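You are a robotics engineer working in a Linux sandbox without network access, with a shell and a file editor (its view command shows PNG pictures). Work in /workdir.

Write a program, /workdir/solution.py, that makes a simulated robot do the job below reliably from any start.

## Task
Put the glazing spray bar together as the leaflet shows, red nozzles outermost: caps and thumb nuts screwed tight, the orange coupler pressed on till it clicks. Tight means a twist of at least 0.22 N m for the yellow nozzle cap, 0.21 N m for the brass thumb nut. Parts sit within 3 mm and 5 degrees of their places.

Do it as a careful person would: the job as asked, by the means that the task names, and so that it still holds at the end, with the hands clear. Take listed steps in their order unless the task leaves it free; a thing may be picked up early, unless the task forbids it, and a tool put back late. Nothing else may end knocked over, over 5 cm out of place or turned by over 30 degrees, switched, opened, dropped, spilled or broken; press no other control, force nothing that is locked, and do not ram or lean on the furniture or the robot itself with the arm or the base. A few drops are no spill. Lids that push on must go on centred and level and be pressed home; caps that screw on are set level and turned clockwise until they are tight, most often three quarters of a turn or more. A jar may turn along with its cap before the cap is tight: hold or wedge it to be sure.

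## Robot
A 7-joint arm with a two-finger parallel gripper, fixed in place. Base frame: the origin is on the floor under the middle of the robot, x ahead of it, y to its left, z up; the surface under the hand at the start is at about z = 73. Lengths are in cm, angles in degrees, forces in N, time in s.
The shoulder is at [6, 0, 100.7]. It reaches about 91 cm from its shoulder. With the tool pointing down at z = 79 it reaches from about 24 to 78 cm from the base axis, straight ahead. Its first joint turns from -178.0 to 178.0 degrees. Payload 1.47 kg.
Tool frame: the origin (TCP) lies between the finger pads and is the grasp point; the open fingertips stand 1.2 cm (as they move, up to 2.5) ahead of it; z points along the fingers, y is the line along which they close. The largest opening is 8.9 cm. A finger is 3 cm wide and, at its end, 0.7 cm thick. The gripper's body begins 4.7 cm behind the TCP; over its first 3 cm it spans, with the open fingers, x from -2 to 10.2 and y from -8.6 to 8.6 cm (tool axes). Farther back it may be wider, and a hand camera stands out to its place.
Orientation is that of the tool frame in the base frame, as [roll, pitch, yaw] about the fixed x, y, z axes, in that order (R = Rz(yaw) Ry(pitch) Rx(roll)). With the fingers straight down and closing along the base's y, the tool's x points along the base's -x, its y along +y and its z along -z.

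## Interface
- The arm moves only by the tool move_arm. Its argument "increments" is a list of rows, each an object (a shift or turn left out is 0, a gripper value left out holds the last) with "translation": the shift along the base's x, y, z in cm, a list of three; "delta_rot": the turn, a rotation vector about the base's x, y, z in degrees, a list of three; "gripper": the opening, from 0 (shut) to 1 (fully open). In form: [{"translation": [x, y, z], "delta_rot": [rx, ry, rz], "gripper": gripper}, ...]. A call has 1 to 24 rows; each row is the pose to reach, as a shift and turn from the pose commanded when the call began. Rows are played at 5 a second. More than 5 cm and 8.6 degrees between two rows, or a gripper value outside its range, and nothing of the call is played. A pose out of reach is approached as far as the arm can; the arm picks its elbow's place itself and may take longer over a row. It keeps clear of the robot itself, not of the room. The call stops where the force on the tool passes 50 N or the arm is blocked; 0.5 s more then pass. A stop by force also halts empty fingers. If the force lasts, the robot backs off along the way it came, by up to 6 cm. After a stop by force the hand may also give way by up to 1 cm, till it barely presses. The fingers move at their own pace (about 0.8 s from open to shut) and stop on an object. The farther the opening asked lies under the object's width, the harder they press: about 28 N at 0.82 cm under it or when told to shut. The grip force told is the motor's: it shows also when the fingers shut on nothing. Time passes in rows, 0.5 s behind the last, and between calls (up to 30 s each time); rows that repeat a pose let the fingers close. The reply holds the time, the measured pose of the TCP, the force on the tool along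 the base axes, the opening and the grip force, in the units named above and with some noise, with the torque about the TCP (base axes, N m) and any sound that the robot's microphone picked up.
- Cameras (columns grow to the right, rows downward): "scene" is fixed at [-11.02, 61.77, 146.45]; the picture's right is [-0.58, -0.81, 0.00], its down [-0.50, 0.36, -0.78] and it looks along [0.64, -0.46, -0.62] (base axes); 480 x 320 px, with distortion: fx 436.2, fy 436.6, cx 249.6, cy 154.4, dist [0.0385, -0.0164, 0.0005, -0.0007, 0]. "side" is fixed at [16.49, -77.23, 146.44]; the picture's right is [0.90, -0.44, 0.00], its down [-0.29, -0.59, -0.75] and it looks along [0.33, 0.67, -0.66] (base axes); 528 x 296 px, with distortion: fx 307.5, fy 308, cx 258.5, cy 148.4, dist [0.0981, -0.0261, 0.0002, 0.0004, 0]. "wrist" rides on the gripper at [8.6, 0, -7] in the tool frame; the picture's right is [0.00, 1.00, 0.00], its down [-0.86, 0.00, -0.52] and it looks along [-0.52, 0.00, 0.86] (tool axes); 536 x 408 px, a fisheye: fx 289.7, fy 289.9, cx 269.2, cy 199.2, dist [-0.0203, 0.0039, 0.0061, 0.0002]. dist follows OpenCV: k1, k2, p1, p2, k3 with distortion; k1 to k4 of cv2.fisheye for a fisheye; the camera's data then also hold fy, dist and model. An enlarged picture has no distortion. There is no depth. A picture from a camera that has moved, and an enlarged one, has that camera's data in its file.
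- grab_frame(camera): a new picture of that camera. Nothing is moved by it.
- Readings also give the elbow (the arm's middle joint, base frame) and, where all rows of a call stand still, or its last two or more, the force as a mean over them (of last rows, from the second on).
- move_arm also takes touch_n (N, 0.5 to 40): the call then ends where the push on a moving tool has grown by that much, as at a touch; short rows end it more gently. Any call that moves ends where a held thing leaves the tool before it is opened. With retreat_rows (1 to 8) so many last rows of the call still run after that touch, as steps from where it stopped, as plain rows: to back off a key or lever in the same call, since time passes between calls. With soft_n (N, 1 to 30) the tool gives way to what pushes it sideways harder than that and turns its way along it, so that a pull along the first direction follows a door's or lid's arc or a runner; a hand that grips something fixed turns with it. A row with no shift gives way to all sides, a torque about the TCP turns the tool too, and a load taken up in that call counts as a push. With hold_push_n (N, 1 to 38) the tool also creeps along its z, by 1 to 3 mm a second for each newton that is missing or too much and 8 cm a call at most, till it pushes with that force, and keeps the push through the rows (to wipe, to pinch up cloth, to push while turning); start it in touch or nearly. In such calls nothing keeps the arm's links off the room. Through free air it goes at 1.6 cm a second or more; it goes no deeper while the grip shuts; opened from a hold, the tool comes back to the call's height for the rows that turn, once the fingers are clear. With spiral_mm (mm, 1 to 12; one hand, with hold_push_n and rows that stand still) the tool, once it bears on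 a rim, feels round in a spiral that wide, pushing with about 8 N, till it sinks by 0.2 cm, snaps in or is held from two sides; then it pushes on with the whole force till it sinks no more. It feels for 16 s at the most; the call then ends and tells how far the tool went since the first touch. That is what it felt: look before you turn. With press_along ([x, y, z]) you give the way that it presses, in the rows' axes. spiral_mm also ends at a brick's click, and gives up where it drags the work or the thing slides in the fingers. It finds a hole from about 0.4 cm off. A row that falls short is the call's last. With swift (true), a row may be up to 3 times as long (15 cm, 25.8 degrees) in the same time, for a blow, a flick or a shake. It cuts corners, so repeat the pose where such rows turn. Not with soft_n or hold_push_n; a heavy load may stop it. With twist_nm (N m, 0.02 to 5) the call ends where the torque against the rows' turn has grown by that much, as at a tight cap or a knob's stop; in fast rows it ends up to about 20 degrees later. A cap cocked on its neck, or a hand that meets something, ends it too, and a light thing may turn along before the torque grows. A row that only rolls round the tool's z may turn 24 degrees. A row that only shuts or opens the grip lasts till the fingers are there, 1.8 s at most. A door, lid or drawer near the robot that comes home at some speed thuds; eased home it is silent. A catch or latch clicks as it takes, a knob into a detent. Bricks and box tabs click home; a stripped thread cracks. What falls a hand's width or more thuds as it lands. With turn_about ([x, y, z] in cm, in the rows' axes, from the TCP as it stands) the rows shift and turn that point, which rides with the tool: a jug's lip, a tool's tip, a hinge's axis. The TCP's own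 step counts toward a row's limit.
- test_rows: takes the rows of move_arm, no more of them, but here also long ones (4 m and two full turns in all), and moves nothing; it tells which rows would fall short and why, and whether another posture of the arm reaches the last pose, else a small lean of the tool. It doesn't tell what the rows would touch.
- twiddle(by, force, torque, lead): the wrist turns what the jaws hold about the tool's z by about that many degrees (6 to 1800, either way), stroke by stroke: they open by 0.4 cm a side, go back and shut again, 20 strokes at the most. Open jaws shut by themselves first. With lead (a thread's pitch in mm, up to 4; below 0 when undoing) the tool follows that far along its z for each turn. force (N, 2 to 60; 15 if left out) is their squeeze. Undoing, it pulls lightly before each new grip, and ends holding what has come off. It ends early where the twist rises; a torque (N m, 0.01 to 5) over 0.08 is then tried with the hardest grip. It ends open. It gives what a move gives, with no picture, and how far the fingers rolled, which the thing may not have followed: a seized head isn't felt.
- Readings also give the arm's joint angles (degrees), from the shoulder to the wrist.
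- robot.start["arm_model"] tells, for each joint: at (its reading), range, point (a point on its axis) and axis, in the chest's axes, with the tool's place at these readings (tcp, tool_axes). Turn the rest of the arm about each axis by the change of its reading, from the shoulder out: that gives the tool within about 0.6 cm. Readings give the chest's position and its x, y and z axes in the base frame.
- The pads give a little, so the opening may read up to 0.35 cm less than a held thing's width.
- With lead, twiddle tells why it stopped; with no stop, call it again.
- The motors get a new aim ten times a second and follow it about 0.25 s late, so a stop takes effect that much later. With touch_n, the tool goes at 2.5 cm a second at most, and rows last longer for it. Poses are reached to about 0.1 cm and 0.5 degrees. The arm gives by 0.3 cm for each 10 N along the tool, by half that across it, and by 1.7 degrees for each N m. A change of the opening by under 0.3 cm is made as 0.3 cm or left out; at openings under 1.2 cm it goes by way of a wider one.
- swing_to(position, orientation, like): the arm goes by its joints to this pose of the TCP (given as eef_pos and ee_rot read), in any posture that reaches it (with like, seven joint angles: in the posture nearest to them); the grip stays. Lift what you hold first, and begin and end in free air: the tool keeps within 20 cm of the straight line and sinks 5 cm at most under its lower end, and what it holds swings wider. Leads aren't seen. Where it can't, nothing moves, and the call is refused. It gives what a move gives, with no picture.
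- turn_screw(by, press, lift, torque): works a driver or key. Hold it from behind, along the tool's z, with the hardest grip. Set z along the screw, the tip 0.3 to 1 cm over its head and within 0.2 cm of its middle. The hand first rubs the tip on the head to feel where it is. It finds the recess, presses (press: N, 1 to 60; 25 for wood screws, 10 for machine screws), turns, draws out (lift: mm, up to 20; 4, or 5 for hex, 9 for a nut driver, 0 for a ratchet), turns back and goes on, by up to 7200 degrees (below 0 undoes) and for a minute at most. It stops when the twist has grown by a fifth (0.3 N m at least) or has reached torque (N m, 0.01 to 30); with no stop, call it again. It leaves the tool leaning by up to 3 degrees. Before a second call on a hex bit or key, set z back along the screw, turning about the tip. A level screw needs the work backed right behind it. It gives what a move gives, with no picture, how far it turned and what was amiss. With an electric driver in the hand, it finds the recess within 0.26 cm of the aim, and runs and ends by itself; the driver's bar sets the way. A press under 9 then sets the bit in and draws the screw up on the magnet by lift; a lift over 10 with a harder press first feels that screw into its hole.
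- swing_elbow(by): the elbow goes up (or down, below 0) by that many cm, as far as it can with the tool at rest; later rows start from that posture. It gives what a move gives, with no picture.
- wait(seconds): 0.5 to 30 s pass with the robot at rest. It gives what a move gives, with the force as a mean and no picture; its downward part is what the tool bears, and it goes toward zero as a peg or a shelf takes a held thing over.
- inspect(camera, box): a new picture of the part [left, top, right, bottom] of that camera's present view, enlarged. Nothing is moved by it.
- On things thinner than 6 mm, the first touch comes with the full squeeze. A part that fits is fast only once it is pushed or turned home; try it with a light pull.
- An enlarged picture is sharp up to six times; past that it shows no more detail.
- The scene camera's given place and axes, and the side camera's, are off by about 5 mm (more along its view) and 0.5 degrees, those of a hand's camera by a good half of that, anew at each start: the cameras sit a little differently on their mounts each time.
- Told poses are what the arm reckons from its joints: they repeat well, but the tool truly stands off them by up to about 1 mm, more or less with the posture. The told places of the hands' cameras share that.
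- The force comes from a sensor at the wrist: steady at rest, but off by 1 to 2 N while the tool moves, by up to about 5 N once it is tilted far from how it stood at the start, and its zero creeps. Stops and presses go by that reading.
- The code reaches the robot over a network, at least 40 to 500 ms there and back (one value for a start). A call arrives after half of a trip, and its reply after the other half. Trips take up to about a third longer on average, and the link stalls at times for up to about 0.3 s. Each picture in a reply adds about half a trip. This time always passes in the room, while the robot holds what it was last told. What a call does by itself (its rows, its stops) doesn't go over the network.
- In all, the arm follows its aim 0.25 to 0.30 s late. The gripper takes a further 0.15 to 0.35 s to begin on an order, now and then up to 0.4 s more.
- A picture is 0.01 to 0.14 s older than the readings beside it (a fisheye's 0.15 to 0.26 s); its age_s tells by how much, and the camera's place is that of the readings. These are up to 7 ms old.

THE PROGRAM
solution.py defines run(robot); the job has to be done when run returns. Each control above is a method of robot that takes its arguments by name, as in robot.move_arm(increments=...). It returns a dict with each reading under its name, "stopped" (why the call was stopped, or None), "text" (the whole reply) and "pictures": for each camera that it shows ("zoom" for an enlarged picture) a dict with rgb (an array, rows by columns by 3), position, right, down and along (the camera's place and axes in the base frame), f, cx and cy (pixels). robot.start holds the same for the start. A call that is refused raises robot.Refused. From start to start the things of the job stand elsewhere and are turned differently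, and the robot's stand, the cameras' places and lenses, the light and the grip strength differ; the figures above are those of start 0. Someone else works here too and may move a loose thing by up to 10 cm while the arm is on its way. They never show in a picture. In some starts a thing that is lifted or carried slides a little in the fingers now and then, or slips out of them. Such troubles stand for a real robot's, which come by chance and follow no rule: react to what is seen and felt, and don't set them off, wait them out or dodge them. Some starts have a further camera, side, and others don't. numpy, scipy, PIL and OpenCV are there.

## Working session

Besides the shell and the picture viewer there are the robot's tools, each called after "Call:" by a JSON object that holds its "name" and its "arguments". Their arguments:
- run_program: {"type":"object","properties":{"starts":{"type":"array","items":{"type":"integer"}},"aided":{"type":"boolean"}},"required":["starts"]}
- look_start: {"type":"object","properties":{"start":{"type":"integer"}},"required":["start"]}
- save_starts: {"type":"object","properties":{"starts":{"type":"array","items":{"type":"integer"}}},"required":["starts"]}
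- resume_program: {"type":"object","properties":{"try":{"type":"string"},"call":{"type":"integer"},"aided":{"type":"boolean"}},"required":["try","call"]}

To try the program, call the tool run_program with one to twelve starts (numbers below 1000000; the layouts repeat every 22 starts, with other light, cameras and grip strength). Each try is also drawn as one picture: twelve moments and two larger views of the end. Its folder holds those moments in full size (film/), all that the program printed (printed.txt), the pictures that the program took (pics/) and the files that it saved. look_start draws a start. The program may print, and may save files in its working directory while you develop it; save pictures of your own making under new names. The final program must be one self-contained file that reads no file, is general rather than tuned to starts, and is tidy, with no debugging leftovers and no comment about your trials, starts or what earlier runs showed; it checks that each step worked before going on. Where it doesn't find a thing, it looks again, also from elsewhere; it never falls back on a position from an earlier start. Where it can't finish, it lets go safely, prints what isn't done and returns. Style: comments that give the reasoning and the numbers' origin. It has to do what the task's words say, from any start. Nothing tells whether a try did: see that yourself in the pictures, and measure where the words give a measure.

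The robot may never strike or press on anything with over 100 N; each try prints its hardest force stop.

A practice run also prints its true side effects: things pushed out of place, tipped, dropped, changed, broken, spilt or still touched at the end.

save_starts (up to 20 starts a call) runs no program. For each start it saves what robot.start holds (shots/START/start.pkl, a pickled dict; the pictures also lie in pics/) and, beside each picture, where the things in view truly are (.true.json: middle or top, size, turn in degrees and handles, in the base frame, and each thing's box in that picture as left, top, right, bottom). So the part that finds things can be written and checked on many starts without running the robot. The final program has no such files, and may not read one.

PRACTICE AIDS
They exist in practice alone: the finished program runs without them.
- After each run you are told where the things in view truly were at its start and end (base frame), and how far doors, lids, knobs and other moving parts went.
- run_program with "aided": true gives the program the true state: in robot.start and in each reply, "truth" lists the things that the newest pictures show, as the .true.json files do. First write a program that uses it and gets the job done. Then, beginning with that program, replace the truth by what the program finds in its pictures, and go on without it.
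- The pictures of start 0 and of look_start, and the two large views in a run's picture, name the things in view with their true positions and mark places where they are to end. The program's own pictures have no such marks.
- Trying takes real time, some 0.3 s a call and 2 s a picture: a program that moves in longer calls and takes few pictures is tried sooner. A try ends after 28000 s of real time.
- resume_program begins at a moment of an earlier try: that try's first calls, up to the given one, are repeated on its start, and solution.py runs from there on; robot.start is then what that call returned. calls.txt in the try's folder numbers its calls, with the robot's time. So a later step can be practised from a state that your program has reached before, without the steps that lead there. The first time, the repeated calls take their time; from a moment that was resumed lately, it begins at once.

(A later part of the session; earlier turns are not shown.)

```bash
        sine, cosine = np.sin(np.radians(lean)), np.cos(np.radians(lean))
        return (kind.foot_height(tilt) + along * np.cos(np.radians(tilt))
                - PAD_HALF * abs(sine) + x * sine - depth * cosine)

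    for yaw, side in ways:
        for lean in LEANS[::1 if change > 75 else 3]:
            after = lean - side * change
            if not LEANS[0] <= after <= LEANS[-1]:
                continue
            drop = np.maximum(0.25 - corner_height(after, rest), 0)
            merit = np.minimum(depth, PAD_HALF - np.abs(x)) - drop - 0.1 * np.abs(along - (low + high) / 2)
            # A part that is to stand may fall no more than 3 mm; one that is to lie, 15.
            merit[(corner_height(lean, pose.tilt) < 0.25) | (drop > (0.3 if rest < 60 else 1.5))] = -9
            i = merit.argmax()
            if merit[i] > -9:
                axes = hand_axes(yaw, lean)
                tool = Pose(pose.at(along[i]) - axes @ [x[i], 0, fingertip(width) - depth[i]], axes)
                yield Grasp(tool, width, merit[i] - 0.004 * (abs(lean) + abs(after)), after, drop[i])


def endwise_grasps(part):
    """By the two ends of a lying part, to fetch it from where its sides can't be reached."""
    kind, floor = part.kind, part.pose.p[2] - part.kind.foot_height(part.pose.tilt)
    width = kind.height * np.sin(np.radians(part.pose.tilt))
    for yaw in heading(part.pose.axis) + np.array([90, -90]):
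        for lean in (0, -15, 15, -28, 28):
            for side in (1, -1) if lean == 0 else (np.sign(lean),):
                axes = hand_axes(yaw, lean)
                corner = np.append(part.middle[:2], floor + 0.25) + 0.7 * side * level(yaw)
                pose = Pose(corner - axes @ [PAD_HALF * side, 0, fingertip(width)], axes)
                grasp = Grasp(pose, width, -0.01 * abs(lean), lean)
                grasp.opening += 0.6
                yield grasp


class Planner:
    """Picks, among possible poses of the hand, those that the arm reaches with room to spare."""

    def __init__(self, arm):
        self.arm, self.room, self.kinematics = arm, arm.room, arm.kinematics
        # After a setback the choice is shaken a little, so that it isn't made again.
        self.doubt, self.chance = 0.0, np.random.default_rng(1)

    def leeway(self, pose, outline, solids):
        """The least gap on the way in to this pose, up to 1.2 cm; below 0 if it can't be had."""
        ends = [self.kinematics.solve(backed_off(pose, share)) for share in (1, 0)]
        if any(joints is None for joints in ends) or pose.outer(outline)[:, 2].min() < self.room.z + 0.1:
            return -1.0
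        gaps = [distances(backed_off(pose, share).outer(outline), solids).min() for share in (0, 0.25, 0.55, 1)]
        return min(1.2, self.arm.links_gap(ends[1]), *gaps)

    def effort(self, pose):
        """A small cost for rolling the hand far, and for ending near the wrist's limit."""
        roll = self.kinematics.roll(pose)
        return (0.0015 * abs(roll - self.kinematics.roll(self.arm.pose)) + 0.001 * max(abs(roll) - 120, 0)
                + self.doubt * self.chance.random())

    def best_grasp(self, grasps, part):
        solids, best = self.room.solids([part]), (-9.0, None)
        for grasp in grasps:
            for narrower in (0.0, 0.55):
                gap = self.leeway(grasp.pose, hand_points(grasp.opening - narrower), solids)
                if not -0.5 < gap <= 0.1:
                    break
            merit = gap + grasp.merit - narrower - self.effort(grasp.pose)
            if gap > 0.1 and merit > best[0]:
                grasp.opening -= narrower
                best = merit, grasp
        return best[1]

    def gaining_grasp(self, part):
        """A grasp with which the part goes to its seat, or is put down more upright."""
        if part.pose.tilt < 30:
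            return self.best_grasp(upright_grasps(part, 0), part)
        for rest in part.kind.rests:
            if rest < part.pose.tilt - 25:
                grasp = self.best_grasp(turning_grasps(part, rest), part)
                if grasp:
                    return grasp
        return None

    def fetching_grasp(self, part):
        """A grasp that just moves the part, as it lies, to where there is more room."""
        if part.pose.tilt < 30:
            families = [chain(upright_grasps(part, -lean), upright_grasps(part, min(lean, LEANS[-1])))
                        for lean in (12, 20, 28, 38)]
        else:
            families = [turning_grasps(part, part.pose.tilt), endwise_grasps(part)]
        return next(filter(None, (self.best_grasp(family, part) for family in families)), None)

    def grasp(self, part):
        return self.gaining_grasp(part) or self.fetching_grasp(part)

    def viewpoint(self, point, roll=None):
        """A pose from which the camera has a close and steep view of the point."""
        solids, outline = self.room.solids(), self.arm.outline(self.arm.opening)
        bearing = self.kinematics.bearing(point)
        roll = self.kinematics.roll(self.arm.pose) if roll is None else roll
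        for distance, lean in product((8, 13, 20), (0, -20, 20, -38)):
            for turned in sorted(range(-150, 151, 30), key=lambda r: abs(r - roll)):
                axes = hand_axes(bearing + turned, lean)
                pose = Pose(point - axes @ [2, 0, distance], axes)
                joints = self.kinematics.solve(pose)
                if joints is not None and self.arm.gap(joints, outline, solids) > 2:
                    return pose
        raise Setback("no place to look from")

    def free_spots(self, near):
        """Bare places on the table within easy reach: the roomiest and nearest first."""
        room = self.room
        x, y = room.table_half - 9
        spots = room.table.outer(lattice((-x, x), (-y, y), (0, 0), 3.0))
        reach = np.linalg.norm((spots - room.shoulder)[:, :2], axis=1)
        spots = spots[(reach > 38) & (reach < 62)]
        gaps = distances(spots + UP, room.solids())
        merit = np.minimum(gaps, 8) - 0.05 * np.linalg.norm(spots - near, axis=1)
        kept = []
        for i in np.argsort(-merit - 6 * self.doubt * self.chance.random(len(merit))):
            if gaps[i] > 3 and all(across(spots[i], spot) > 6 for spot in kept):
                kept.append(spots[i])
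        return kept[:12]

    def put_down(self, lean, drop):
        """The tool's pose that sets the held part on the table, ready for its next grasp."""
        arm, kind = self.arm, self.arm.held.kind
        solids, outline, second_best = self.room.solids(), hand_points(arm.opening + 1.1), None
        for spot in self.free_spots(arm.pose.p):
            poses = []
            for yaw in range(0, 360, 20):
                part = Pose(np.zeros(3), hand_axes(yaw, lean)) * arm.hold
                shift = spot - part.at(kind.height / 2)
                shift[2] = spot[2] + drop + kind.foot_height(part.tilt) - part.p[2]
                pose = Pose(shift, hand_axes(yaw, lean))
                # A fingertip that would be the lowest thing lets the part fall that much farther.
                poses.append(pose.shifted(UP * max(0, spot[2] + 0.2 - pose.outer(outline)[:, 2].min())))
            for pose in sorted(poses, key=self.effort):
                if self.leeway(pose, outline, solids) > 1.0:
                    second_best = second_best or pose
                    if self.gaining_grasp(Part(kind, pose * arm.hold)):
                        return pose
        if not second_best:
            raise Setback("no free place on the table")
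        return second_best

    def free_rolls(self, point, opening):
        """The longest run of rolls in which the hand, fingers down at point, is clear."""
        bearing, runs = self.kinematics.bearing(point), [[]]
        for roll in range(-135, 136, 15):
            pose = Pose(point, hand_axes(bearing + roll))
            if self.leeway(pose, hand_points(opening), self.room.tall_solids()) > 0.8:
                runs[-1].append(roll)
            else:
                runs.append([])
        run = max(runs, key=len)
        if len(run) < 3:
            raise Setback("no room for the hand at the bar")
        return run
E
python3 - <<'E'
s=open('/workdir/src/s7_arm.py').read()
a=s.index("    def gap(self"); b=s.index("    def stations")
s=s[:a]+'''    def links_gap(self, joints):
        """How far wrist and forearm keep from the table and from tall things."""
        tool, joint_at, _ = self.kinematics.forward(joints)
        links = np.vstack([np.linspace(tool.at(-19), joint_at[5], 3), np.linspace(joint_at[5], joint_at[3], 6)])
        return min(distances(links, self.room.tall_solids()).min(), links[:, 2].min() - self.room.z) - ARM_RADIUS

    def gap(self, joints, outline, solids):
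        """How far the arm in this posture keeps from the solids and from the table."""
        hand = self.kinematics.forward(joints)[0].outer(outline)
        return min(distances(hand, solids).min(), hand[:, 2].min() - self.room.z, self.links_gap(joints))

'''+s[b:]
s=s.replace('''        self.read(robot.start)
''','''        self.held = self.hold = self.held_width = None
        self.read(robot.start)
''').replace('''        self.held = self.hold = None
        self.still = True
''','')
s=s.replace('''        self.still = False

''','''        self.still = False
        # The pads give by up to 0.35 cm; fingers that are closer than that have lost the part.
        if self.held and self.opening < self.held_width - 0.5:
            name, self.held = self.held.kind.name, None
            raise Setback(f"the {name} slipped out of the fingers")

''',1)
open('/workdir/src/s7_arm.py','w').write(s)
s=open('/workdir/src/s0_head.py').read().replace("from functools import cached_property\n","from functools import cached_property\nfrom itertools import chain, product\n")
open('/workdir/src/s0_head.py','w').write(s)
s=open('/workdir/src/s7_arm.py').read().replace("chain = [1]","stops = [1]").replace("while chain[0]","while stops[0]").replace("chain.insert(0, before[chain[0]])","stops.insert(0, before[stops[0]])").replace("zip(chain, chain[1:])","zip(stops, stops[1:])").replace("for i in chain[1:]","for i in stops[1:]")
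open('/workdir/src/s7_arm.py','w').write(s)
E
cat > src/s9_job.py <<'E'


# ---------------------------------------------------------------- the job

# The task gives the table's height roughly; it is felt exactly before anything is touched.
TABLE_ABOUT = 73.0
# Of a shape's edges, a right fit finds 0.55 to 0.9 in the picture and a wrong one under 0.4.
SEEN = 0.45
# The task asks for 0.22 and 0.21 N m. The pads slip from about 0.4 on.
TIGHT = 0.30


class Job:
    def __init__(self, robot):
        self.kinematics = Kinematics(robot.start)
        self.room = Room(self.kinematics.shoulder)
        self.arm = Arm(robot, self.room, self.kinematics)
        self.planner = Planner(self.arm)
        self.first_views = [View(picture) for picture in robot.start["pictures"].values()]
        self.sights, self.surveys, self.calibrated = [], 0, False

    # ------------------------------------------------------------ looking

    def sweep(self):
        """Pictures from over the table, there and back. Each new sweep takes another line."""
        arm, room = self.arm, self.room
        inset, height, shift = ((20, 36, 0), (34, 33, 9), (12, 31, -9))[self.surveys % 3]
        self.surveys += 1
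        if arm.opening < FULL_OPENING - 0.3:
            arm.travel(self.planner.viewpoint(np.append(arm.pose.p[:2], room.z + 16)))
            arm.grip(FULL_OPENING)
        side = 1 if self.kinematics.roll(arm.pose) > 0 else -1
        stops = shift + np.linspace(-1, 1, 4) * (room.table_half[1] - 23)
        stops = stops[::1 if room.table.inner(arm.pose.p)[1] < 0 else -1]
        self.sights = []
        for way in (1, -1):
            for y in stops[::way]:
                place = room.table.outer([inset - room.table_half[0], y, height])
                # This high, the hand points straight down from 33 to 56 cm off the first joint.
                reach = across(place, room.shoulder)
                place += level(self.kinematics.bearing(place)) * (np.clip(reach, 33, 56) - reach)
                with suppress(NoWay):
                    arm.travel(Pose(place, hand_axes(room.table.yaw + 90 * side * way)))
                    self.sights.append((arm.frame(), arm.pose))
        if len(self.sights) < 4:
            raise Setback("the table couldn't be looked over")

    def read_sweep(self):
        """Find the big things first, then the small ones on what is left of the pictures."""
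        room = self.room
        for view, tool in self.sights:
            view.camera = tool * self.arm.mount
        room.tone = table_tone([view for view, _ in self.sights])
        chart = Chart(room, self.sights)
        (leaflet_merit, leaflet), (tray_merit, tray), (bar_merit, bar) = chart.leaflet(), chart.tray(), chart.bar()
        room.leaflet = leaflet if leaflet_merit > 0.55 else room.leaflet
        room.tray = tray if tray_merit > 0.55 else room.tray
        if bar_merit < 0.35:
            raise Setback("the bar wasn't found")
        if not room.bar or across(bar.p, room.bar.p) > 1 or abs(wrap(bar.yaw - room.bar.yaw)) > 3:
            room.bar = bar
        known = room.low_solids() + [solid for part in room.fitted for solid in part.solids()]
        room.loose = []
        if not any(part.kind is COVER for part in room.fitted):
            merit, cover = Chart(room, self.sights, known, room.leaflet).cover()
            if merit > 0.35:
                room.loose.append(Part(COVER, cover, False))
                known += room.loose[0].solids()
        for _, kind, place in Chart(room, self.sights, known, room.leaflet).spots():
            if all(across(place, part.middle) > 2.2 or part.kind.colour != kind.colour for part in room.fitted):
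                foot = np.append(place[:2], room.z + room.support(place))
                room.loose.append(Part(kind, Pose(foot), False))

    def feel_table(self):
        arm, room = self.arm, self.room
        spots = self.planner.free_spots(room.bar.p)
        if not spots:
            raise Setback("no free place on the table")
        roll = np.clip(self.kinematics.roll(arm.pose), -120, 120)
        arm.travel(Pose(spots[0] + 7 * UP, hand_axes(self.kinematics.bearing(spots[0]) + roll)))
        arm.grip(2.0)
        arm.line(arm.pose.shifted(-3 * UP), touch_n=3)
        if not arm.stopped and arm.line(arm.pose.shifted(-3.5 * UP), 0.2, touch_n=2):
            raise Setback("the table wasn't felt")
        arm.rest()
        rise = UP * (arm.pose.p[2] - fingertip(arm.opening) - room.z)
        arm.line(arm.pose.shifted(6 * UP))
        arm.grip(FULL_OPENING)
        room.table, room.bar = room.table.shifted(rise), room.bar.shifted(rise)

    def calibrate(self):
        """Correct the hand camera's told place, which is 3 mm and 0.3 degrees off: seen from
        many sides, the black seal ring on the housing has to stay in one place."""
        arm, room = self.arm, self.room
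        ring, sights = room.bar * Pose(HOUSING_TOP * UP), []
        side = 1 if self.kinematics.roll(arm.pose) > 0 else -1
        # The hand's roll and lean, and where the ring then is in the tool frame.
        for roll, lean, place in ((140, 0, (3, 0, 16)), (140, 0, (0, 0, 7)), (140, 0, (7, 0, 7)),
                                  (140, 0, (2, 7, 7)), (140, 0, (2, -7, 7)), (90, -25, (0, 0, 7)),
                                  (90, 20, (0, 0, 8)), (45, 0, (0, 0, 7)), (-45, 0, (0, 0, 7)),
                                  (-140, 0, (0, 0, 7))):
            axes = hand_axes(self.kinematics.bearing(ring.p) + roll * side, lean)
            with suppress(NoWay):
                arm.travel(Pose(ring.p - axes @ place, axes), 1.5)
                view = arm.zoom(ring.p, 3.2 if sights else 4.5)
                found, merit = fit(view, HOUSING, ring, 1.0 if sights else 2.2, rise=0.6)
                if merit > 0.6:
                    sights.append((arm.pose, view.camera.inner(found.p)))
                    ring = Pose(found.p)
        if len(sights) < 5:
            raise Setback("the housing's ring wasn't seen")

        def misfit(x):
            mount = arm.mount * Pose(x[:3], turn(x[3:6]))
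            scatter = np.ravel([(tool * mount).outer(seen) - x[6:] for tool, seen in sights])
            return np.r_[scatter / 0.04, x[:6] / 0.3, (x[8] - room.z - HOUSING_TOP) / 0.07]

        x = least_squares(misfit, np.r_[np.zeros(6), ring.p]).x
        if np.abs(misfit(x)).max() > 6:
            raise Setback("the looks at the ring disagree")
        arm.mount = arm.mount * Pose(x[:3], turn(x[3:6]))
        room.bar = Pose(np.append(x[6:8], room.z), room.bar.R)
        self.calibrated = True

    def measure_bar(self):
        """The bar's exact place and heading, from whatever is topmost at its two ends."""
        room, ends = self.room, []
        for x in (0.0, PORTS_ALONG[-1]):
            stack = [seat for seat in room.seats if not seat.home.p[:2] @ [1, 1] - x]
            fitted = [seat for seat in stack if seat.done and seat.kind is not FILTER]
            shape, pose = (fitted[-1].kind.shape, fitted[-1].home) if fitted else (stack[0].mark, stack[0].mark_at)
            pose = room.bar * pose
            self.arm.travel(self.planner.viewpoint(pose.at(shape.height)))
            view = self.arm.zoom(pose.at(shape.height / 2), shape.radius + 2.2)
            found, merit = fit(view, shape, pose, 1.8, screens=self.screens(pose, shape))
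            if merit < SEEN:
                raise Setback("the bar isn't as expected")
            ends.append(found.p)
        if abs(across(*ends) - PORTS_ALONG[-1]) > 0.4:
            raise Setback("the bar isn't as expected")
        room.bar = flat(np.append(ends[0][:2], room.z), heading(ends[1] - ends[0]))

    def screens(self, pose, shape):
        """The parts that may hide some of this shape from the camera."""
        screens = [(part.kind.shape, part.pose) for part in self.room.fitted
                   if across(part.pose.p, pose.p) < 7 and part.middle[2] > pose.p[2]
                   and np.linalg.norm(part.pose.p - pose.p) > 0.3]
        if self.arm.held:
            screens.append((self.arm.held.kind.shape, self.arm.pose * self.arm.hold))
        return screens

    def survey(self):
        room = self.room
        if not room.table:
            room.table, room.table_half = find_table(self.first_views, TABLE_ABOUT, room.shoulder)
        self.sweep()
        if not self.calibrated:
            views = [view for view, _ in self.sights]
            room.table, room.table_half = find_table(views, room.z, room.shoulder)
            self.read_sweep()
            self.feel_table()
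            self.calibrate()
        self.read_sweep()
        self.measure_bar()

    def look_at(self, part):
        """Examine a loose part from where the hand is; tells whether it is there."""
        view = self.arm.zoom(part.middle, 9.0 if part.kind is COVER else 3.6 - 0.8 * part.examined)
        merit, kind, pose = examine(view, part, self.room)
        if merit > SEEN:
            part.kind, part.pose, part.examined = kind, pose, True
        return merit > SEEN

    def look_at_held(self):
        """Measure how the part sits in the fingers: it may have slid on the way."""
        arm, kind = self.arm, self.arm.held.kind
        arm.rest()
        expected = arm.pose * arm.hold
        view = arm.zoom(expected.at(kind.height / 2), 8.0 if kind is COVER else kind.radius + 1.2)
        spread = [0.2, 0.05, 0.3, 1, 4, 3 if kind is COVER else 0]
        found = []
        for slid in (0.0, 0.2, 0.4, 0.65, 0.9):
            guess = expected.shifted(-slid * UP)
            found.append(refine(view, kind.shape, guess, spread, axes=arm.pose.R, reaches=(14, 9, 5, 3, 2, 2)))
        pose, merit = max(found, key=lambda result: result[1])
        if merit < SEEN - 0.05:
            raise Setback(f"the {kind.name} doesn't sit in the fingers as it should")
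        arm.hold = arm.pose.inverse() * pose

    # ------------------------------------------------------------ handling

    def close_in(self, part, kind):
        """Examine the part from ever better places, till the hand hovers over its grasp."""
        arm = self.arm
        for _ in range(4):
            grasp = self.planner.grasp(part)
            if part.examined and not grasp:
                return None
            hover = backed_off(grasp.pose) if grasp else self.planner.viewpoint(part.middle)
            if part.examined and self.just_seen is part and np.linalg.norm(hover.p - arm.pose.p) < 1.5 \
                    and np.linalg.norm(turn_vector(hover.R @ arm.pose.R.T)) < 6:
                return grasp
            arm.travel(hover)
            if grasp:
                arm.grip(grasp.opening)
            self.just_seen = part
            if not self.look_at(part):
                self.room.loose.remove(part)
                return None
            if part.kind is not kind:
                return None
        return None

    def grab(self, part, grasp):
        arm = self.arm
        if abs(arm.opening - grasp.opening) > 0.25:
            arm.grip(grasp.opening)
        arm.line(backed_off(grasp.pose, 0.45), touch_n=4)
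        if not arm.stopped:
            arm.line(grasp.pose, 0.4, touch_n=3)
        if np.linalg.norm(arm.pose.p - grasp.pose.p) > 0.3:
            arm.line(backed_off(arm.pose))
            raise Setback(f"the fingers met something on their way to the {part.kind.name}")
        arm.grip(0)
        if abs(arm.opening - grasp.width) > 0.45:
            arm.grip(max(grasp.opening, arm.opening + 1))
            arm.line(backed_off(arm.pose))
            raise Setback(f"the fingers missed the {part.kind.name}")
        self.room.loose.remove(part)
        arm.held, arm.held_width, arm.hold = part, arm.opening, arm.pose.inverse() * part.pose
        # The fingers have centred it between them.
        arm.hold.p[1] -= arm.hold.at(part.kind.height / 2)[1]
        arm.line(arm.pose.shifted(5 * UP), 1.0)

    def let_go(self):
        arm = self.arm
        part, arm.held = arm.held, None
        part.pose = arm.pose * arm.hold
        arm.grip(arm.held_width + 1.1)
        arm.line(backed_off(arm.pose), 1.0)
        return part

    def put_down(self, lean, drop=0.0):
        """Set the held part on a free place of the table."""
        arm = self.arm
        pose = self.planner.put_down(lean, drop)
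        arm.travel(pose.shifted(4.5 * UP))
        arm.line(pose.shifted(1.5 * UP), touch_n=3)
        if not arm.stopped:
            arm.line(pose.shifted(-0.1 * UP), 0.2, touch_n=2)
        part = self.let_go()
        self.room.loose.append(part)
        return part

    def pick_up(self, kind):
        """End with a part of this kind held upright along the tool's axis."""
        arm, room, passed, part = self.arm, self.room, [], None
        for _ in range(12):
            if not part:
                parts = [p for p in room.loose if p not in passed and (
                    p.kind is kind or not p.examined and p.kind.colour == kind.colour == "yellow")]
                if not parts:
                    break
                part = parts[0]
            self.just_seen = None
            grasp = self.close_in(part, kind)
            if not grasp:
                passed.append(part)
                part = None
                continue
            self.grab(part, grasp)
            if grasp.lean_after is None:
                return
            self.put_down(grasp.lean_after, grasp.drop)
        raise Setback(f"no {kind.name} was found that could be picked up")

    def aim(self, seat):
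        """Hover over the seat and measure part and seat from there, so that the arm's and the
        camera's errors cancel. Returns the tool's pose with the part home, and the free rolls."""
        arm, room, kind = self.arm, self.room, seat.kind
        home = room.bar * seat.home
        rolls = self.planner.free_rolls(home.at(arm.hold.p[2]), arm.held_width + 1.1)
        bearing = self.kinematics.bearing(home.p)
        if kind is COVER:
            yaws = arm.pose.yaw + home.yaw - (arm.pose * arm.hold).yaw + np.array([0, 180])
            yaw = min(yaws, key=lambda y: abs(wrap(y - bearing) - np.mean(rolls)))
        else:
            yaw = bearing + (rolls[-1] if seat.thread else np.clip(self.kinematics.roll(arm.pose), rolls[0], rolls[-1]))
        axes = hand_axes(yaw)
        # A little back from the seat, the held part doesn't hide it from the camera.
        foot = np.append(home.p[:2], room.z + seat.mouth + 3.0) - kind.radius * level(yaw)
        arm.travel(Pose(foot - axes @ arm.hold.p, axes))
        self.look_at_held()
        expected = room.bar * seat.mark_at
        view = arm.zoom(expected.at(seat.mark.height / 2), seat.mark.radius + 1.1)
        mark, merit = fit(view, seat.mark, expected, 0.45, rise=0.1, screens=self.screens(expected, seat.mark))
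        if merit < SEEN:
            raise Setback(f"the {kind.name}'s seat isn't as expected")
        shift = mark.p - expected.p
        if kind is CAP:
            # The nozzle has a millimetre of play, so it tells the port's place only in part.
            shift[:2] /= 2
        held = arm.pose * arm.hold
        spin = swing(held.axis, UP)
        if kind is COVER:
            spin = turn(UP * (wrap(2 * (home.yaw - held.yaw)) / 2)) @ spin
        axes = spin @ arm.pose.R
        return Pose(home.p + shift - axes @ arm.hold.p, axes), rolls

    def lower(self, seat, goal):
        """Bring the part down onto its seat by feel; returns how far short of home it stopped."""
        arm = self.arm
        over = goal.shifted(UP * (seat.mouth - seat.home.p[2] + 0.4))
        arm.line(over, 1.0, touch_n=4)
        for _ in range(2):
            arm.rest()
            if across((arm.pose * arm.hold).p, (goal * arm.hold).p) < 0.06:
                break
            arm.line(over)
        last = goal.shifted(UP * (seat.thread - 0.25))
        arm.line(last, 0.2, touch_n=3)
        arm.rest()
        return arm.pose.p[2] - goal.p[2]

    def stroke(self, angle, step, **guards):
        """Roll the hand about the upright; clockwise from above is below zero."""
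        count = int(np.ceil(abs(angle) / step))
        self.arm.rows([{"delta_rot": [0.0, 0.0, angle * (i + 1) / count]} for i in range(count)], **guards)

    def screw(self, seat, rolls):
        """Turn the held part clockwise, stroke by stroke, till the wrist feels that it is tight."""
        arm, turned = self.arm, 0.0
        part, arm.held = arm.held, None
        zero = arm.torque[2]
        while turned < 2000:
            before = self.kinematics.roll(arm.pose)
            self.stroke(max(rolls[0] + 12 - before, -230), 10, twist_nm=0.14,
                        **({} if turned else {"hold_push_n": 4}))
            felt = bool(arm.stopped) or arm.torque[2] - zero > 0.12
            for _ in range(8 * felt):
                if arm.torque[2] - zero >= TIGHT:
                    arm.held = part
                    return turned + before - self.kinematics.roll(arm.pose)
                self.stroke(-1.5, 1.5)
            turned += before - self.kinematics.roll(arm.pose)
            arm.grip(arm.held_width + 1.0)
            self.stroke(rolls[-1] - self.kinematics.roll(arm.pose), 22)
            zero = arm.torque[2]
            arm.grip(0)
        raise Setback(f"the {seat.kind.name} didn't come tight")

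    def press(self, goal):
        arm = self.arm
        for push in (15, 25, 38):
            arm.rows([{}] * 12, hold_push_n=push)
            if "click" in arm.text:
                return
        raise Setback("the coupler didn't click")

    def check(self, seat):
        """Look whether the part sits where it should: the task allows 3 mm and 5 degrees."""
        kind, home = seat.kind, self.room.bar * seat.home
        view = self.arm.zoom(home.at(kind.height * 0.7), 8.0 if kind is COVER else kind.radius + 1.2)
        pose, merit = fit(view, kind.shape, home, 0.4, rise=0.3, tilt=3)
        return merit > SEEN and np.linalg.norm(pose.p - home.p) < 0.35 and pose.tilt < 5

    def fit_part(self, seat):
        arm, kind = self.arm, seat.kind
        self.pick_up(kind)
        goal, rolls = self.aim(seat)
        short = self.lower(seat, goal)
        if seat.thread:
            self.screw(seat, rolls)
        elif kind is COUPLER:
            self.press(goal)
        elif short > 0.3:
            raise Setback(f"the {kind.name} didn't go in")
        self.let_go()
        seat.done = True
        self.check(seat)
E
sed -i 's/^from copy import copy/from contextlib import suppress\n&/' src/s0_head.py
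python3 - <<'E'
s=open('/workdir/src/s7_arm.py').read()
s=s.replace('''another go."""
''','''another go."""


class NoWay(Setback):
    """The arm can't get to a pose, and hasn't moved into trouble."""
''')
s=s.replace('''    def travel(self, goal):
        """To the goal through free air."""
        joints = self.kinematics.solve(goal, 3)
        route = joints is not None and self.route(goal, joints)
        if not route:
            raise Setback("no free way for the arm")''','''    def travel(self, goal, leeway=0.0):
        """Through free air to the goal, where the arm has to keep this gap."""
        joints = self.kinematics.solve(goal, 3)
        fine = joints is not None and self.gap(joints, self.outline(self.opening), self.room.solids()) > leeway
        route = fine and self.route(goal, joints)
        if not route:
            raise NoWay("no free way for the arm")''').replace('raise Setback("the arm refused','raise NoWay("the arm refused')
open('/workdir/src/s7_arm.py','w').write(s)
E
cat > dev/hooks.py <<'E'
def hook(owner,name,show):
    f=getattr(owner,name) if not isinstance(owner,dict) else owner[name]
    def g(*a,**k):
        old=TAG[0]
        if name in('look_at','look_at_held','aim','check','calibrate','measure_bar','sweep'): TAG[0]=name
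        t=time.process_time()
        try: r=f(*a,**k)
        finally: TAG[0]=old
        show(a,r,time.process_time()-t); return r
    if isinstance(owner,dict): owner[name]=g
    else: setattr(owner,name,g)
def note(**k): PICS[-1].update({a:(b.p,b.R) if isinstance(b,Pose) else b for a,b in k.items()})
SHAPES={k.shape:k.name for k in(FILTER,STRAINER,RED,GREEN,CAP,COVER,NUT,COUPLER)}; SHAPES.update({HOUSING:'housing',PORT:'port',STUD:'stud'})
G=globals()
hook(G,'fit',lambda a,r,t:(say(' fit',TAG[0],SHAPES[a[1]],'d',r[0].p-a[2].p,'tilt',round(r[0].tilt,1),'m',r[1],'pic',len(PICS)-1),note(shape=SHAPES[a[1]],guess=a[2],pose=r[0],merit=r[1])))
hook(G,'examine',lambda a,r,t:(say(' examine',a[1].kind.name,a[1].pose,'->',r[1].name,r[2],'m',r[0],'pic',len(PICS)-1,f'{t:.1f}s'),note(shape=r[1].name,kind0=a[1].kind.name,guess=a[1].pose,pose=r[2],merit=r[0],examined=a[1].examined)))
def held_(a,r,t):
    arm=a[0].arm; say(' held',arm.hold.p,'axis',arm.hold.axis,'m',round(max(REF[-5:]),2),'pic',len(PICS)-1); note(shape=arm.held.kind.name,pose=arm.pose*arm.hold,merit=max(REF[-5:]))
REF=[]; hook(G,'refine',lambda a,r,t:REF.append(r[1]))
hook(Job,'look_at_held',held_)
hook(Job,'grab',lambda a,r,t:say(' grabbed',a[1].kind.name,'hold',a[0].arm.hold.p,'tool',a[2].pose,'after',a[2].lean_after,'drop',a[2].drop,'w',a[0].arm.opening))
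hook(Job,'lower',lambda a,r,t:say(' lower short',r,'side',((a[0].arm.pose*a[0].arm.hold).p-(a[2]*a[0].arm.hold).p)[:2],'F',a[0].arm.force))
hook(Job,'screw',lambda a,r,t:say(' screwed',r,'Tz',a[0].arm.torque[2]))
hook(Job,'check',lambda a,r,t:say('CHECK',a[1].kind.name,r))
hook(Job,'calibrate',lambda a,r,t:say('mount',a[0].arm.mount.p,'z',a[0].room.z))
hook(Job,'read_sweep',lambda a,r,t:say('SURVEY bar',a[0].room.bar,'tray',a[0].room.tray,'leaflet',a[0].room.leaflet,len(a[0].room.loose),' '.join(f'{p.kind.colour[:3]}({p.pose.p[0]:.0f},{p.pose.p[1]:.0f})' for p in a[0].room.loose)))
hook(Job,'measure_bar',lambda a,r,t:say('bar',a[0].room.bar))
hook(Planner,'put_down',lambda a,r,t:say(' put_down',r,f'{t:.1f}s'))
_si=Setback.__init__
def _init(s,*a): Exception.__init__(s,*a); say('SETBACK' if type(s) is Setback else ' noway',*a)
Setback.__init__=_init
def finish(job):
    r=job.room; P=lambda p:p and (p.p,p.R)
    dump(mount=P(job.arm.mount),tone=r.tone,table=P(r.table),half=r.table_half,bar=P(r.bar),tray=P(r.tray),leaflet=P(r.leaflet),shoulder=r.shoulder)
E
cat > dev/t1.py <<'E'
def run(robot):
    job=Job(Spy(robot))
    try:
        job.survey()
        for seat in job.room.seats:
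            if seat.kind in(STRAINER,RED,GREEN,CAP) and seat.home.p[0]!=8.5: continue
            for i in range(3):
                try: job.fit_part(seat); break
                except Setback:
                    if job.arm.held: job.arm.line(job.arm.pose.shifted(4*UP)); job.put_down(0)
                    job.survey()
    finally: finish(job)
E
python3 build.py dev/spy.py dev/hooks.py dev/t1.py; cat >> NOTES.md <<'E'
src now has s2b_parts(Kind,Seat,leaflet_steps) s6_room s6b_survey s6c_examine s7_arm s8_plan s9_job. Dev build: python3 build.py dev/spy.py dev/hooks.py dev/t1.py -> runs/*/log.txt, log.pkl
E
```

```text
1716 lines
```

Call:
{"name": "run_program", "arguments": {"starts": [0]}}

```text
start 0: the program crashed; ended at 747 s after 435 calls; force stops 0; side effects: none; picture: runs/010_start0/film.png
truly, at the start (base frame, cm): steel spray bar middle [57.9, -0.5, 76.8], turned -91.0 degrees; blue strainer middle [70.3, 36.4, 74.3], turned 7.0 degrees; red nozzle middle [71.6, 17.5, 74.0], turned -19.0 degrees; blue strainer middle [57.4, 19.9, 74.3], turned -125.0 degrees; green nozzle middle [38.3, 16.5, 74.2], turned 154.0 degrees; blue strainer middle [55.3, 52.4, 74.3], turned 43.0 degrees; green nozzle middle [46.9, -1.6, 74.2], turned 128.0 degrees; blue strainer middle [69.4, 9.6, 74.3], turned -125.0 degrees; red nozzle middle [64.9, 48.3, 74.0], turned -91.0 degrees; white filter middle [45.3, -10.6, 74.7], turned 99.0 degrees; filter cover middle [47.8, -24.8, 74.7], turned -84.0 degrees; yellow nozzle cap middle [45.8, 38.4, 74.4], turned -18.0 degrees; yellow nozzle cap middle [46.2, 7.3, 74.4], turned 161.0 degrees; yellow nozzle cap middle [47.1, 27.2, 74.4], turned 74.0 degrees; yellow nozzle cap middle [82.4, 18.1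, 74.4], turned 37.0 degrees; brass thumb nut middle [58.8, -48.5, 73.9], turned -142.0 degrees
truly, at the end (base frame, cm): steel spray bar middle [58.4, -0.3, 76.8], turned -88.0 degrees; blue strainer middle [70.3, 36.4, 74.3], turned 7.0 degrees; red nozzle middle [71.6, 17.5, 74.0], turned -19.0 degrees; blue strainer middle [58.7, -6.1, 79.5], turned -149.0 degrees; green nozzle middle [38.3, 16.5, 74.2], turned 154.0 degrees; blue strainer middle [55.3, 52.4, 74.3], turned 43.0 degrees; green nozzle middle [46.9, -1.6, 74.2], turned 128.0 degrees; blue strainer middle [69.4, 9.6, 74.3], turned -125.0 degrees; red nozzle middle [58.7, -6.1, 81.3], turned -136.0 degrees; white filter middle [43.1, -12.7, 74.7], turned 39.0 degrees; filter cover middle [59.0, -14.5, 80.9], turned -88.0 degrees; yellow nozzle cap middle [45.8, 38.4, 74.4], turned -18.0 degrees; yellow nozzle cap middle [46.2, 7.3, 74.4], turned 161.0 degrees; yellow nozzle cap middle [47.1, 27.2, 74.4], turned 74.0 degrees; yellow nozzle cap middle [58.6, -6.0, 80.2], turned 11.0 degrees; brass thumb nut middle [58.8, -48.5, 73.9], turned -142.0 degrees
Traceback (most recent call last):
  File "solution.py", line 1712, in run
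    try: job.fit_part(seat); break
         ~~~~~~~~~~~~^^^^^^
  File "solution.py", line 1635, in fit_part
    self.screw(seat, rolls)
    ~~~~~~~~~~^^^^^^^^^^^^^
  File "solution.py", line 1675, in g
    try: r=f(*a,**k)
           ~^^^^^^^^
  File "solution.py", line 1612, in screw
    raise Setback(f"the {seat.kind.name} didn't come tight")
<run_path>.Setback: the brass nut didn't come tight

During handling of the above exception, another exception occurred:

Traceback (most recent call last):
  File "solution.py", line 1715, in run
    job.survey()
    ~~~~~~~~~~^^
  File "solution.py", line 1418, in survey
    self.sweep()
    ~~~~~~~~~~^^
  File "solution.py", line 1292, in sweep
    arm.travel(self.planner.viewpoint(np.append(arm.pose.p[:2], room.z + 16)))
    ~~~~~~~~~~^^^^^^^^^^^^^^^^^^^^^^^^^^^^^^^^^^^^^^^^^^^^^^^^^^^^^^^^^^^^^^^^
  File "solution.py", line 1053, in travel
    raise Setback("the arm was stopped on its way")
<run_path>.Setback: the arm was stopped on its way
```

```bash
cd /workdir && grep -v "^   #\|fit calibrate" runs/010_start0/log.txt | cut -c1-250 | head -90
```

```text
SURVEY bar [57.80 -14.90 73.00 t0.0 y90] tray [60.95 32.70 73.00 t0.0 y90] leaflet [77.75 -8.95 73.00 t0.0 y4] 21 gre(48,-25) yel(83,18) blu(70,10) blu(55,53) blu(57,20) blu(71,36) ora(50,-48) yel(46,38) yel(47,27) red(65,48) red(72,17) yel(46,7) yel
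mount [8.53, 0.09, -6.78] z 72.95
SURVEY bar [57.67 -14.76 72.95 t0.0 y90] tray [60.95 32.70 72.95 t0.0 y90] leaflet [77.75 -9.30 72.95 t0.0 y4] 18 gre(48,-25) yel(82,18) blu(57,20) blu(55,53) blu(70,10) blu(71,36) ora(50,-48) yel(46,38) yel(47,27) red(65,48) red(72,17) yel(47,7) yel
 fit measure_bar housing d [0.02, -0.03, 0.06] tilt 0.0 m 0.845 pic 18
 fit measure_bar port d [0.44, -0.01, -0.01] tilt 0.1 m 0.842 pic 19
bar [57.69 -14.79 72.95 t0.0 y89]
 examine white filter [45.20 -10.70 72.95 t0.0 y0] -> white filter [45.25 -10.65 72.90 t0.3 y-0] m 0.787 pic 20 0.1s
 grabbed white filter hold [0.02, 0.0, 4.49] tool [45.23 -10.63 77.35 t179.7 y135] after None drop 0.0 w 3.04
 held [0.06, -0.01, 4.5] axis [-0.01, 0.0, -1.0] m 0.72 pic 21
 fit  housing d [0.0, 0.05, 0.07] tilt 0.1 m 0.748 pic 22
 lower short 0.391 side [0.0, -0.02] F [-0.4, 0.3, -2.5]
SETBACK the white filter didn't go in
 put_down [43.02 -12.68 77.47 t180.0 y100] 0.1s
SURVEY bar [57.69 -14.79 72.95 t0.0 y89] tray [60.95 32.70 72.95 t0.0 y90] leaflet [77.75 -9.30 72.95 t0.0 y4] 23 gre(48,-25) yel(82,18) blu(57,20) blu(70,36) blu(55,53) blu(69,10) ora(50,-49) ora(50,-46) red(65,48) red(72,17) yel(47,27) yel(71,-5) y
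 fit measure_bar housing d [-0.01, 0.04, 0.02] tilt 0.1 m 0.899 pic 31
 fit measure_bar port d [-0.03, 0.03, -0.04] tilt 0.1 m 0.89 pic 32
bar [57.68 -14.75 72.95 t0.0 y89]
 examine white filter [43.10 -12.80 72.95 t0.0 y0] -> white filter [43.04 -12.53 72.91 t0.5 y0] m 0.772 pic 33 0.0s
 grabbed white filter hold [-0.01, -0.01, 4.49] tool [43.07 -12.56 77.36 t179.5 y-75] after None drop 0.0 w 3.08
 held [0.01, -0.02, 4.49] axis [-0.01, 0.0, -1.0] m 0.73 pic 34
 fit  housing d [-0.0, -0.02, 0.05] tilt 0.1 m 0.813 pic 35
 lower short 0.487 side [0.02, 0.01] F [-0.1, 0.3, -2.3]
SETBACK the white filter didn't go in
 put_down [42.99 -12.63 77.45 t180.0 y-80] 0.1s
SURVEY bar [57.68 -14.75 72.95 t0.0 y89] tray [60.60 32.70 72.95 t0.0 y90] leaflet [77.75 -9.65 72.95 t0.0 y6] 17 gre(48,-25) blu(57,20) blu(70,36) blu(70,10) blu(55,52) yel(82,18) ora(50,-48) yel(46,7) yel(46,38) red(65,48) yel(47,27) red(72,17) yel
 fit measure_bar housing d [0.01, -0.01, 0.04] tilt 0.1 m 0.842 pic 44
 fit measure_bar port d [0.06, -0.05, -0.04] tilt 0.1 m 0.794 pic 45
bar [57.68 -14.76 72.95 t0.0 y89]
 examine white filter [43.10 -12.80 72.95 t0.0 y0] -> white filter [43.09 -12.66 72.90 t0.6 y-0] m 0.776 pic 46 0.0s
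 grabbed white filter hold [0.02, -0.0, 4.47] tool [43.05 -12.66 77.36 t179.4 y120] after None drop 0.0 w 3.08
 held [0.07, -0.02, 4.47] axis [-0.01, 0.01, -1.0] m 0.72 pic 47
 fit  housing d [-0.01, 0.01, 0.07] tilt 0.1 m 0.749 pic 48
 lower short 0.37 side [-0.0, 0.04] F [0.2, 0.4, -2.6]
SETBACK the white filter didn't go in
 put_down [43.02 -12.68 77.44 t180.0 y100] 0.1s
SURVEY bar [57.68 -14.76 72.95 t0.0 y89] tray [60.95 32.70 72.95 t0.0 y90] leaflet [77.75 -9.30 72.95 t0.0 y4] 18 gre(48,-25) yel(82,18) blu(57,20) blu(71,36) blu(55,53) blu(69,10) ora(50,-48) yel(47,27) yel(46,38) red(65,48) red(71,17) yel(71,-5) ye
 fit measure_bar housing d [-0.0, 0.01, 0.02] tilt 0.2 m 0.895 pic 57
 fit measure_bar port d [-0.05, -0.0, -0.03] tilt 0.1 m 0.884 pic 58
bar [57.68 -14.75 72.95 t0.0 y89]
 examine blue strainer [57.45 19.75 72.95 t0.0 y0] -> blue strainer [57.40 19.76 73.10 t0.7 y0] m 0.786 pic 59 0.1s
 grabbed blue strainer hold [-0.01, 0.0, 4.5] tool [57.45 19.73 77.59 t179.3 y-75] after None drop 0.0 w 2.04
 held [-0.02, -0.03, 4.6] axis [-0.01, 0.01, -1.0] m 0.72 pic 60
 fit  port d [0.03, 0.01, -0.05] tilt 0.1 m 0.734 pic 61
 lower short 0.263 side [-0.03, -0.04] F [0.3, -0.1, -0.4]
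 fit check blue strainer d [0.0, -0.02, 0.17] tilt 0.2 m 0.733 pic 62
CHECK blue strainer True
 examine red nozzle [64.80 48.10 72.95 t0.0 y0] -> red nozzle [65.01 48.22 73.15 t0.3 y-0] m 0.813 pic 63 0.1s
 examine red nozzle [65.01 48.22 73.15 t0.3 y-0] -> red nozzle [65.00 48.28 73.14 t0.3 y-0] m 0.828 pic 64 0.0s
 grabbed red nozzle hold [-1.06, -0.0, 3.63] tool [65.32 48.47 76.97 t168.3 y30] after -12 drop 0.0 w 1.32
 put_down [43.21 49.66 76.72 t168.0 y40] 0.1s
 examine red nozzle [42.89 49.53 73.16 t0.2 y11] -> red nozzle [43.00 49.42 73.14 t0.5 y11] m 0.862 pic 65 0.0s
 grabbed red nozzle hold [-0.02, -0.0, 3.53] tool [43.01 49.45 76.72 t179.5 y45] after None drop 0.0 w 1.32
 held [-0.1, -0.01, 3.77] axis [-0.0, 0.0, -1.0] m 0.65 pic 66
 fit  blue strainer d [0.11, 0.03, 0.19] tilt 0.2 m 0.717 pic 67
 lower short -0.144 side [0.03, -0.02] F [0.4, 0.0, 0.1]
 fit check red nozzle d [0.24, -0.01, 0.24] tilt 0.4 m 0.841 pic 68
CHECK red nozzle True
 examine yellow cap [82.30 18.00 72.95 t0.0 y0] -> yellow cap [82.49 17.91 72.89 t0.5 y0] m 0.814 pic 69 0.1s
 grabbed yellow cap hold [1.39, -0.0, 3.36] tool [82.11 18.15 76.45 t151.6 y150] after 28 drop 0.0 w 3.44
 put_down [42.65 49.48 76.58 t152.0 y180] 0.1s
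 examine yellow cap [43.03 49.46 72.89 t0.2 y30] -> yellow cap [42.96 49.42 72.87 t0.9 y30] m 0.68 pic 70 0.4s
 grabbed yellow cap hold [0.02, 0.0, 3.16] tool [42.91 49.44 76.01 t179.1 y-180] after None drop 0.0 w 3.44
 held [-0.0, -0.01, 3.18] axis [-0.01, -0.01, -1.0] m 0.72 pic 71
 fit  red nozzle d [0.04, 0.08, 0.19] tilt 0.1 m 0.803 pic 72
 lower short 0.335 side [0.02, -0.05] F [-1.6, -1.6, 0.4]
 screwed 1083.462 Tz 0.53
 fit check yellow cap d [-0.02, 0.02, -0.04] tilt 0.5 m 0.598 pic 73
CHECK yellow cap True
 examine cover [47.65 -25.05 72.95 t0.0 y96] -> cover [47.81 -24.91 72.93 t0.4 y96] m 0.855 pic 74 0.1s
 grabbed cover hold [0.05, 0.0, 3.14] tool [47.81 -24.89 76.05 t179.6 y-75] after None drop 0.0 w 4.12
 held [0.04, -0.01, 3.2] axis [-0.0, -0.0, -1.0] m 0.78 pic 75
 fit  housing d [0.02, 0.04, 0.08] tilt 0.2 m 0.811 pic 76
 lower short -0.039 side [0.01, -0.02] F [0.3, -0.1, -2.1]
 fit check cover d [0.01, 0.02, 0.07] tilt 0.5 m 0.801 pic 77
CHECK cover True
 examine yellow cap [46.95 27.10 72.95 t0.0 y0] -> yellow cap [47.00 27.15 72.90 t0.8 y0] m 0.726 pic 78 0.1s
 examine yellow cap [45.90 38.30 72.95 t0.0 y0] -> yellow cap [45.71 38.36 72.90 t0.8 y0] m 0.733 pic 79 0.1s
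 examine yellow cap [71.45 -5.45 72.95 t0.0 y0] -> brass nut [71.21 -5.41 72.78 t0.3 y-0] m 0.853 pic 80 0.1s
 grabbed brass nut hold [0.02, 0.0, 2.98] tool [71.22 -5.40 75.73 t179.7 y-60] after None drop 0.0 w 2.88
 held [-0.05, -0.01, 2.97] axis [-0.0, -0.0, -1.0] m 0.82 pic 81
 fit  stud d [0.03, 0.03, -0.0] tilt 0.5 m 0.844 pic 82
 lower short 0.59 side [-0.01, 0.03] F [0.1, 0.0, 0.2]
SETBACK the brass nut didn't come tight
SETBACK the arm was stopped on its way
```

```bash
cd /workdir
sed -n '/lower short 0.59/,$p' runs/010_start0/log.txt | cut -c1-190 | head -44; echo; sed -n '/lower short 0.335/,/screwed/p' runs/010_start0/log.txt | cut -c1-150 | tail -12; grep -B7 "lower short 0.391" runs/010_start0/log.txt | cut -c1-150
```

```text
 lower short 0.59 side [-0.01, 0.03] F [0.1, 0.0, 0.2]
   #399 move_arm {'twist_nm': 0.14, 'hold_push_n': 4} [63.79, -14.84, 83.06] w 2.88 gf 28.0 F [-2.1, -0.9, 2.2] Tz 0.03
   #400 move_arm  [63.79, -14.84, 83.06] w 3.84 gf 0.2 F [0.2, 0.3, 0.0] Tz 0.0
   #401 move_arm  [63.77, -14.75, 82.92] w 3.84 gf 0.0 F [0.1, 0.1, 0.0] Tz 0.01
   #402 move_arm  [63.77, -14.79, 82.92] w 2.96 gf 28.5 F [0.6, 0.3, 0.0] Tz 0.01
   #403 move_arm {'twist_nm': 0.14} [63.78, -14.81, 82.85] w 2.96 gf 27.5 F [-0.3, 0.5, 0.0] Tz 0.0
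   #404 move_arm  [63.78, -14.81, 82.85] w 3.88 gf 0.0 F [0.1, 0.1, 0.1] Tz 0.01
   #405 move_arm  [63.81, -14.78, 82.98] w 3.88 gf 0.2 F [0.3, 0.1, 0.0] Tz 0.0
   #406 move_arm  [63.79, -14.75, 82.95] w 3.0 gf 27.8 F [0.0, 0.0, 0.1] Tz 0.0
   #407 move_arm {'twist_nm': 0.14} [63.77, -14.83, 82.88] w 2.96 gf 27.2 F [-2.1, -1.6, 0.1] Tz 0.04
   #408 move_arm  [63.79, -14.78, 82.92] w 3.92 gf 0.1 F [0.2, 0.2, -0.1] Tz 0.01
   #409 move_arm  [63.8, -14.74, 82.92] w 3.92 gf 0.1 F [0.2, 0.1, 0.0] Tz 0.0
   #410 move_arm  [63.78, -14.78, 82.91] w 2.88 gf 27.8 F [0.6, 0.2, 0.0] Tz 0.0
   #411 move_arm {'twist_nm': 0.14} [63.77, -14.78, 82.84] w 2.88 gf 27.7 F [0.2, 0.7, -0.1] Tz -0.01
   #412 move_arm  [63.77, -14.78, 82.84] w 3.84 gf 0.1 F [0.4, 0.2, 0.0] Tz 0.0
   #413 move_arm  [63.78, -14.86, 82.92] w 3.84 gf 0.1 F [0.1, 0.1, 0.0] Tz 0.01
   #414 move_arm  [63.77, -14.8, 82.9] w 2.96 gf 27.8 F [0.3, 0.3, 0.2] Tz 0.02
   #415 move_arm {'twist_nm': 0.14} [63.76, -14.81, 82.85] w 2.96 gf 28.3 F [0.4, 0.1, 0.0] Tz -0.03
   #416 move_arm  [63.77, -14.8, 82.91] w 3.92 gf 0.1 F [0.2, 0.1, 0.2] Tz 0.01
   #417 move_arm  [63.74, -14.78, 82.92] w 3.92 gf 0.0 F [0.4, 0.2, -0.1] Tz 0.01
   #418 move_arm  [63.75, -14.77, 82.92] w 3.0 gf 27.8 F [1.1, 0.5, -0.1] Tz 0.0
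   #419 move_arm {'twist_nm': 0.14} [63.75, -14.84, 82.86] w 3.0 gf 27.6 F [0.1, 0.5, 0.1] Tz -0.01
   #420 move_arm  [63.75, -14.85, 82.86] w 3.92 gf 0.1 F [0.5, 0.3, 0.0] Tz 0.0
   #421 move_arm  [63.82, -14.86, 82.9] w 3.92 gf 0.0 F [-0.3, 0.0, 0.0] Tz 0.01
   #422 move_arm  [63.82, -14.84, 82.9] w 2.92 gf 28.0 F [0.9, 0.4, -0.1] Tz -0.01
   #423 move_arm {'twist_nm': 0.14} [63.8, -14.75, 82.88] w 2.92 gf 27.7 F [0.1, 0.1, 0.0] Tz -0.02
   #424 move_arm  [63.8, -14.75, 82.88] w 3.84 gf 0.1 F [0.1, 0.3, 0.1] Tz 0.01
   #425 move_arm  [63.75, -14.79, 82.88] w 3.84 gf 0.0 F [0.0, 0.2, -0.4] Tz 0.0
   #426 move_arm  [63.77, -14.77, 82.92] w 2.96 gf 27.6 F [1.2, 0.5, 0.0] Tz 0.01
   #427 move_arm {'twist_nm': 0.14} [63.79, -14.82, 82.85] w 2.96 gf 28.0 F [0.1, 0.5, 0.0] Tz 0.03
   #428 move_arm  [63.79, -14.82, 82.84] w 3.92 gf 0.1 F [0.6, 0.3, 0.0] Tz 0.0
   #429 move_arm  [63.81, -14.8, 82.87] w 3.88 gf 0.0 F [0.3, 0.2, -0.1] Tz 0.0
   #430 move_arm  [63.81, -14.83, 82.94] w 3.0 gf 27.7 F [0.4, 0.1, 0.0] Tz 0.0
   #431 move_arm {'twist_nm': 0.14} [63.8, -14.77, 82.9] w 3.0 gf 28.7 F [0.0, 0.3, 0.1] Tz 0.01
   #432 move_arm  [63.8, -14.77, 82.91] w 3.92 gf 0.0 F [0.3, 0.2, 0.0] Tz 0.02
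   #433 move_arm  [63.8, -14.75, 82.91] w 3.92 gf 0.1 F [0.4, 0.2, -0.2] Tz 0.02
   #434 move_arm  [63.79, -14.79, 82.92] w 2.88 gf 27.6 F [0.9, 0.3, 0.1] Tz 0.02
SETBACK the brass nut didn't come tight
   #435 swing_to  [64.64, -15.65, 88.41] w 0.0 gf 21.6 F [-1.2, 0.3, -7.3] Tz -0.02 STOP the held thing left the tool; the commanded pose is now the measured one
SETBACK the arm was stopped on its way

   #336 move_arm  [57.81, -6.18, 82.26] w 3.48 gf 27.1 F [0.3, -0.1, 0.0] Tz 0.02
   #337 move_arm {'twist_nm': 0.14} [57.84, -6.26, 82.15] w 3.48 gf 27.8 F [-1.0, -2.6, 0.0] Tz 0.04
   #338 move_arm  [57.87, -6.16, 82.17] w 4.48 gf 0.0 F [0.3, 0.1, 0.2] Tz 0.01
   #339 move_arm  [57.84, -6.15, 82.19] w 4.48 gf 0.0 F [-0.2, 0.1, -0.1] Tz 0.0
   #340 move_arm  [57.82, -6.17, 82.22] w 3.52 gf 28.1 F [-0.6, -0.5, 0.2] Tz 0.0
   #341 move_arm {'twist_nm': 0.14} [57.83, -6.26, 82.09] w 3.52 gf 28.2 F [-1.7, -2.2, -0.1] Tz 0.04
   #342 move_arm  [57.88, -6.16, 82.19] w 4.4 gf 0.1 F [0.4, 0.2, -0.1] Tz 0.01
   #343 move_arm  [57.86, -6.09, 82.17] w 4.4 gf 0.1 F [0.3, 0.0, 0.1] Tz 0.0
   #344 move_arm  [57.81, -6.16, 82.16] w 3.52 gf 27.9 F [-0.7, -0.5, 0.3] Tz 0.0
   #345 move_arm {'twist_nm': 0.14} [57.88, -6.26, 82.11] w 3.48 gf 27.6 F [-0.8, -0.3, 0.0] Tz -0.19 STOP stopped in row 18: the torque grew by the a
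   #346 move_arm  [57.88, -6.26, 82.11] w 3.48 gf 27.9 F [0.8, -1.2, 0.1] Tz 0.53
 screwed 1083.462 Tz 0.53
   #77 swing_to  [58.45, -16.19, 86.5] w 3.04 gf 27.6 F [0.0, -0.2, 0.1] Tz 0.0
   #79 pic 21
 held [0.06, -0.01, 4.5] axis [-0.01, 0.0, -1.0] m 0.72 pic 21
   #80 pic 22
 fit  housing d [0.0, 0.05, 0.07] tilt 0.1 m 0.748 pic 22
   #81 move_arm {'touch_n': 4} [57.76, -14.73, 84.07] w 3.04 gf 28.0 F [0.2, -0.2, -0.2] Tz 0.01
   #83 move_arm {'touch_n': 3} [57.69, -14.8, 82.56] w 3.04 gf 27.7 F [0.6, -0.1, -2.7] Tz 0.01 STOP stopped in row 10: the force on the tool changed 
 lower short 0.391 side [0.0, -0.02] F [-0.4, 0.3, -2.5]
```

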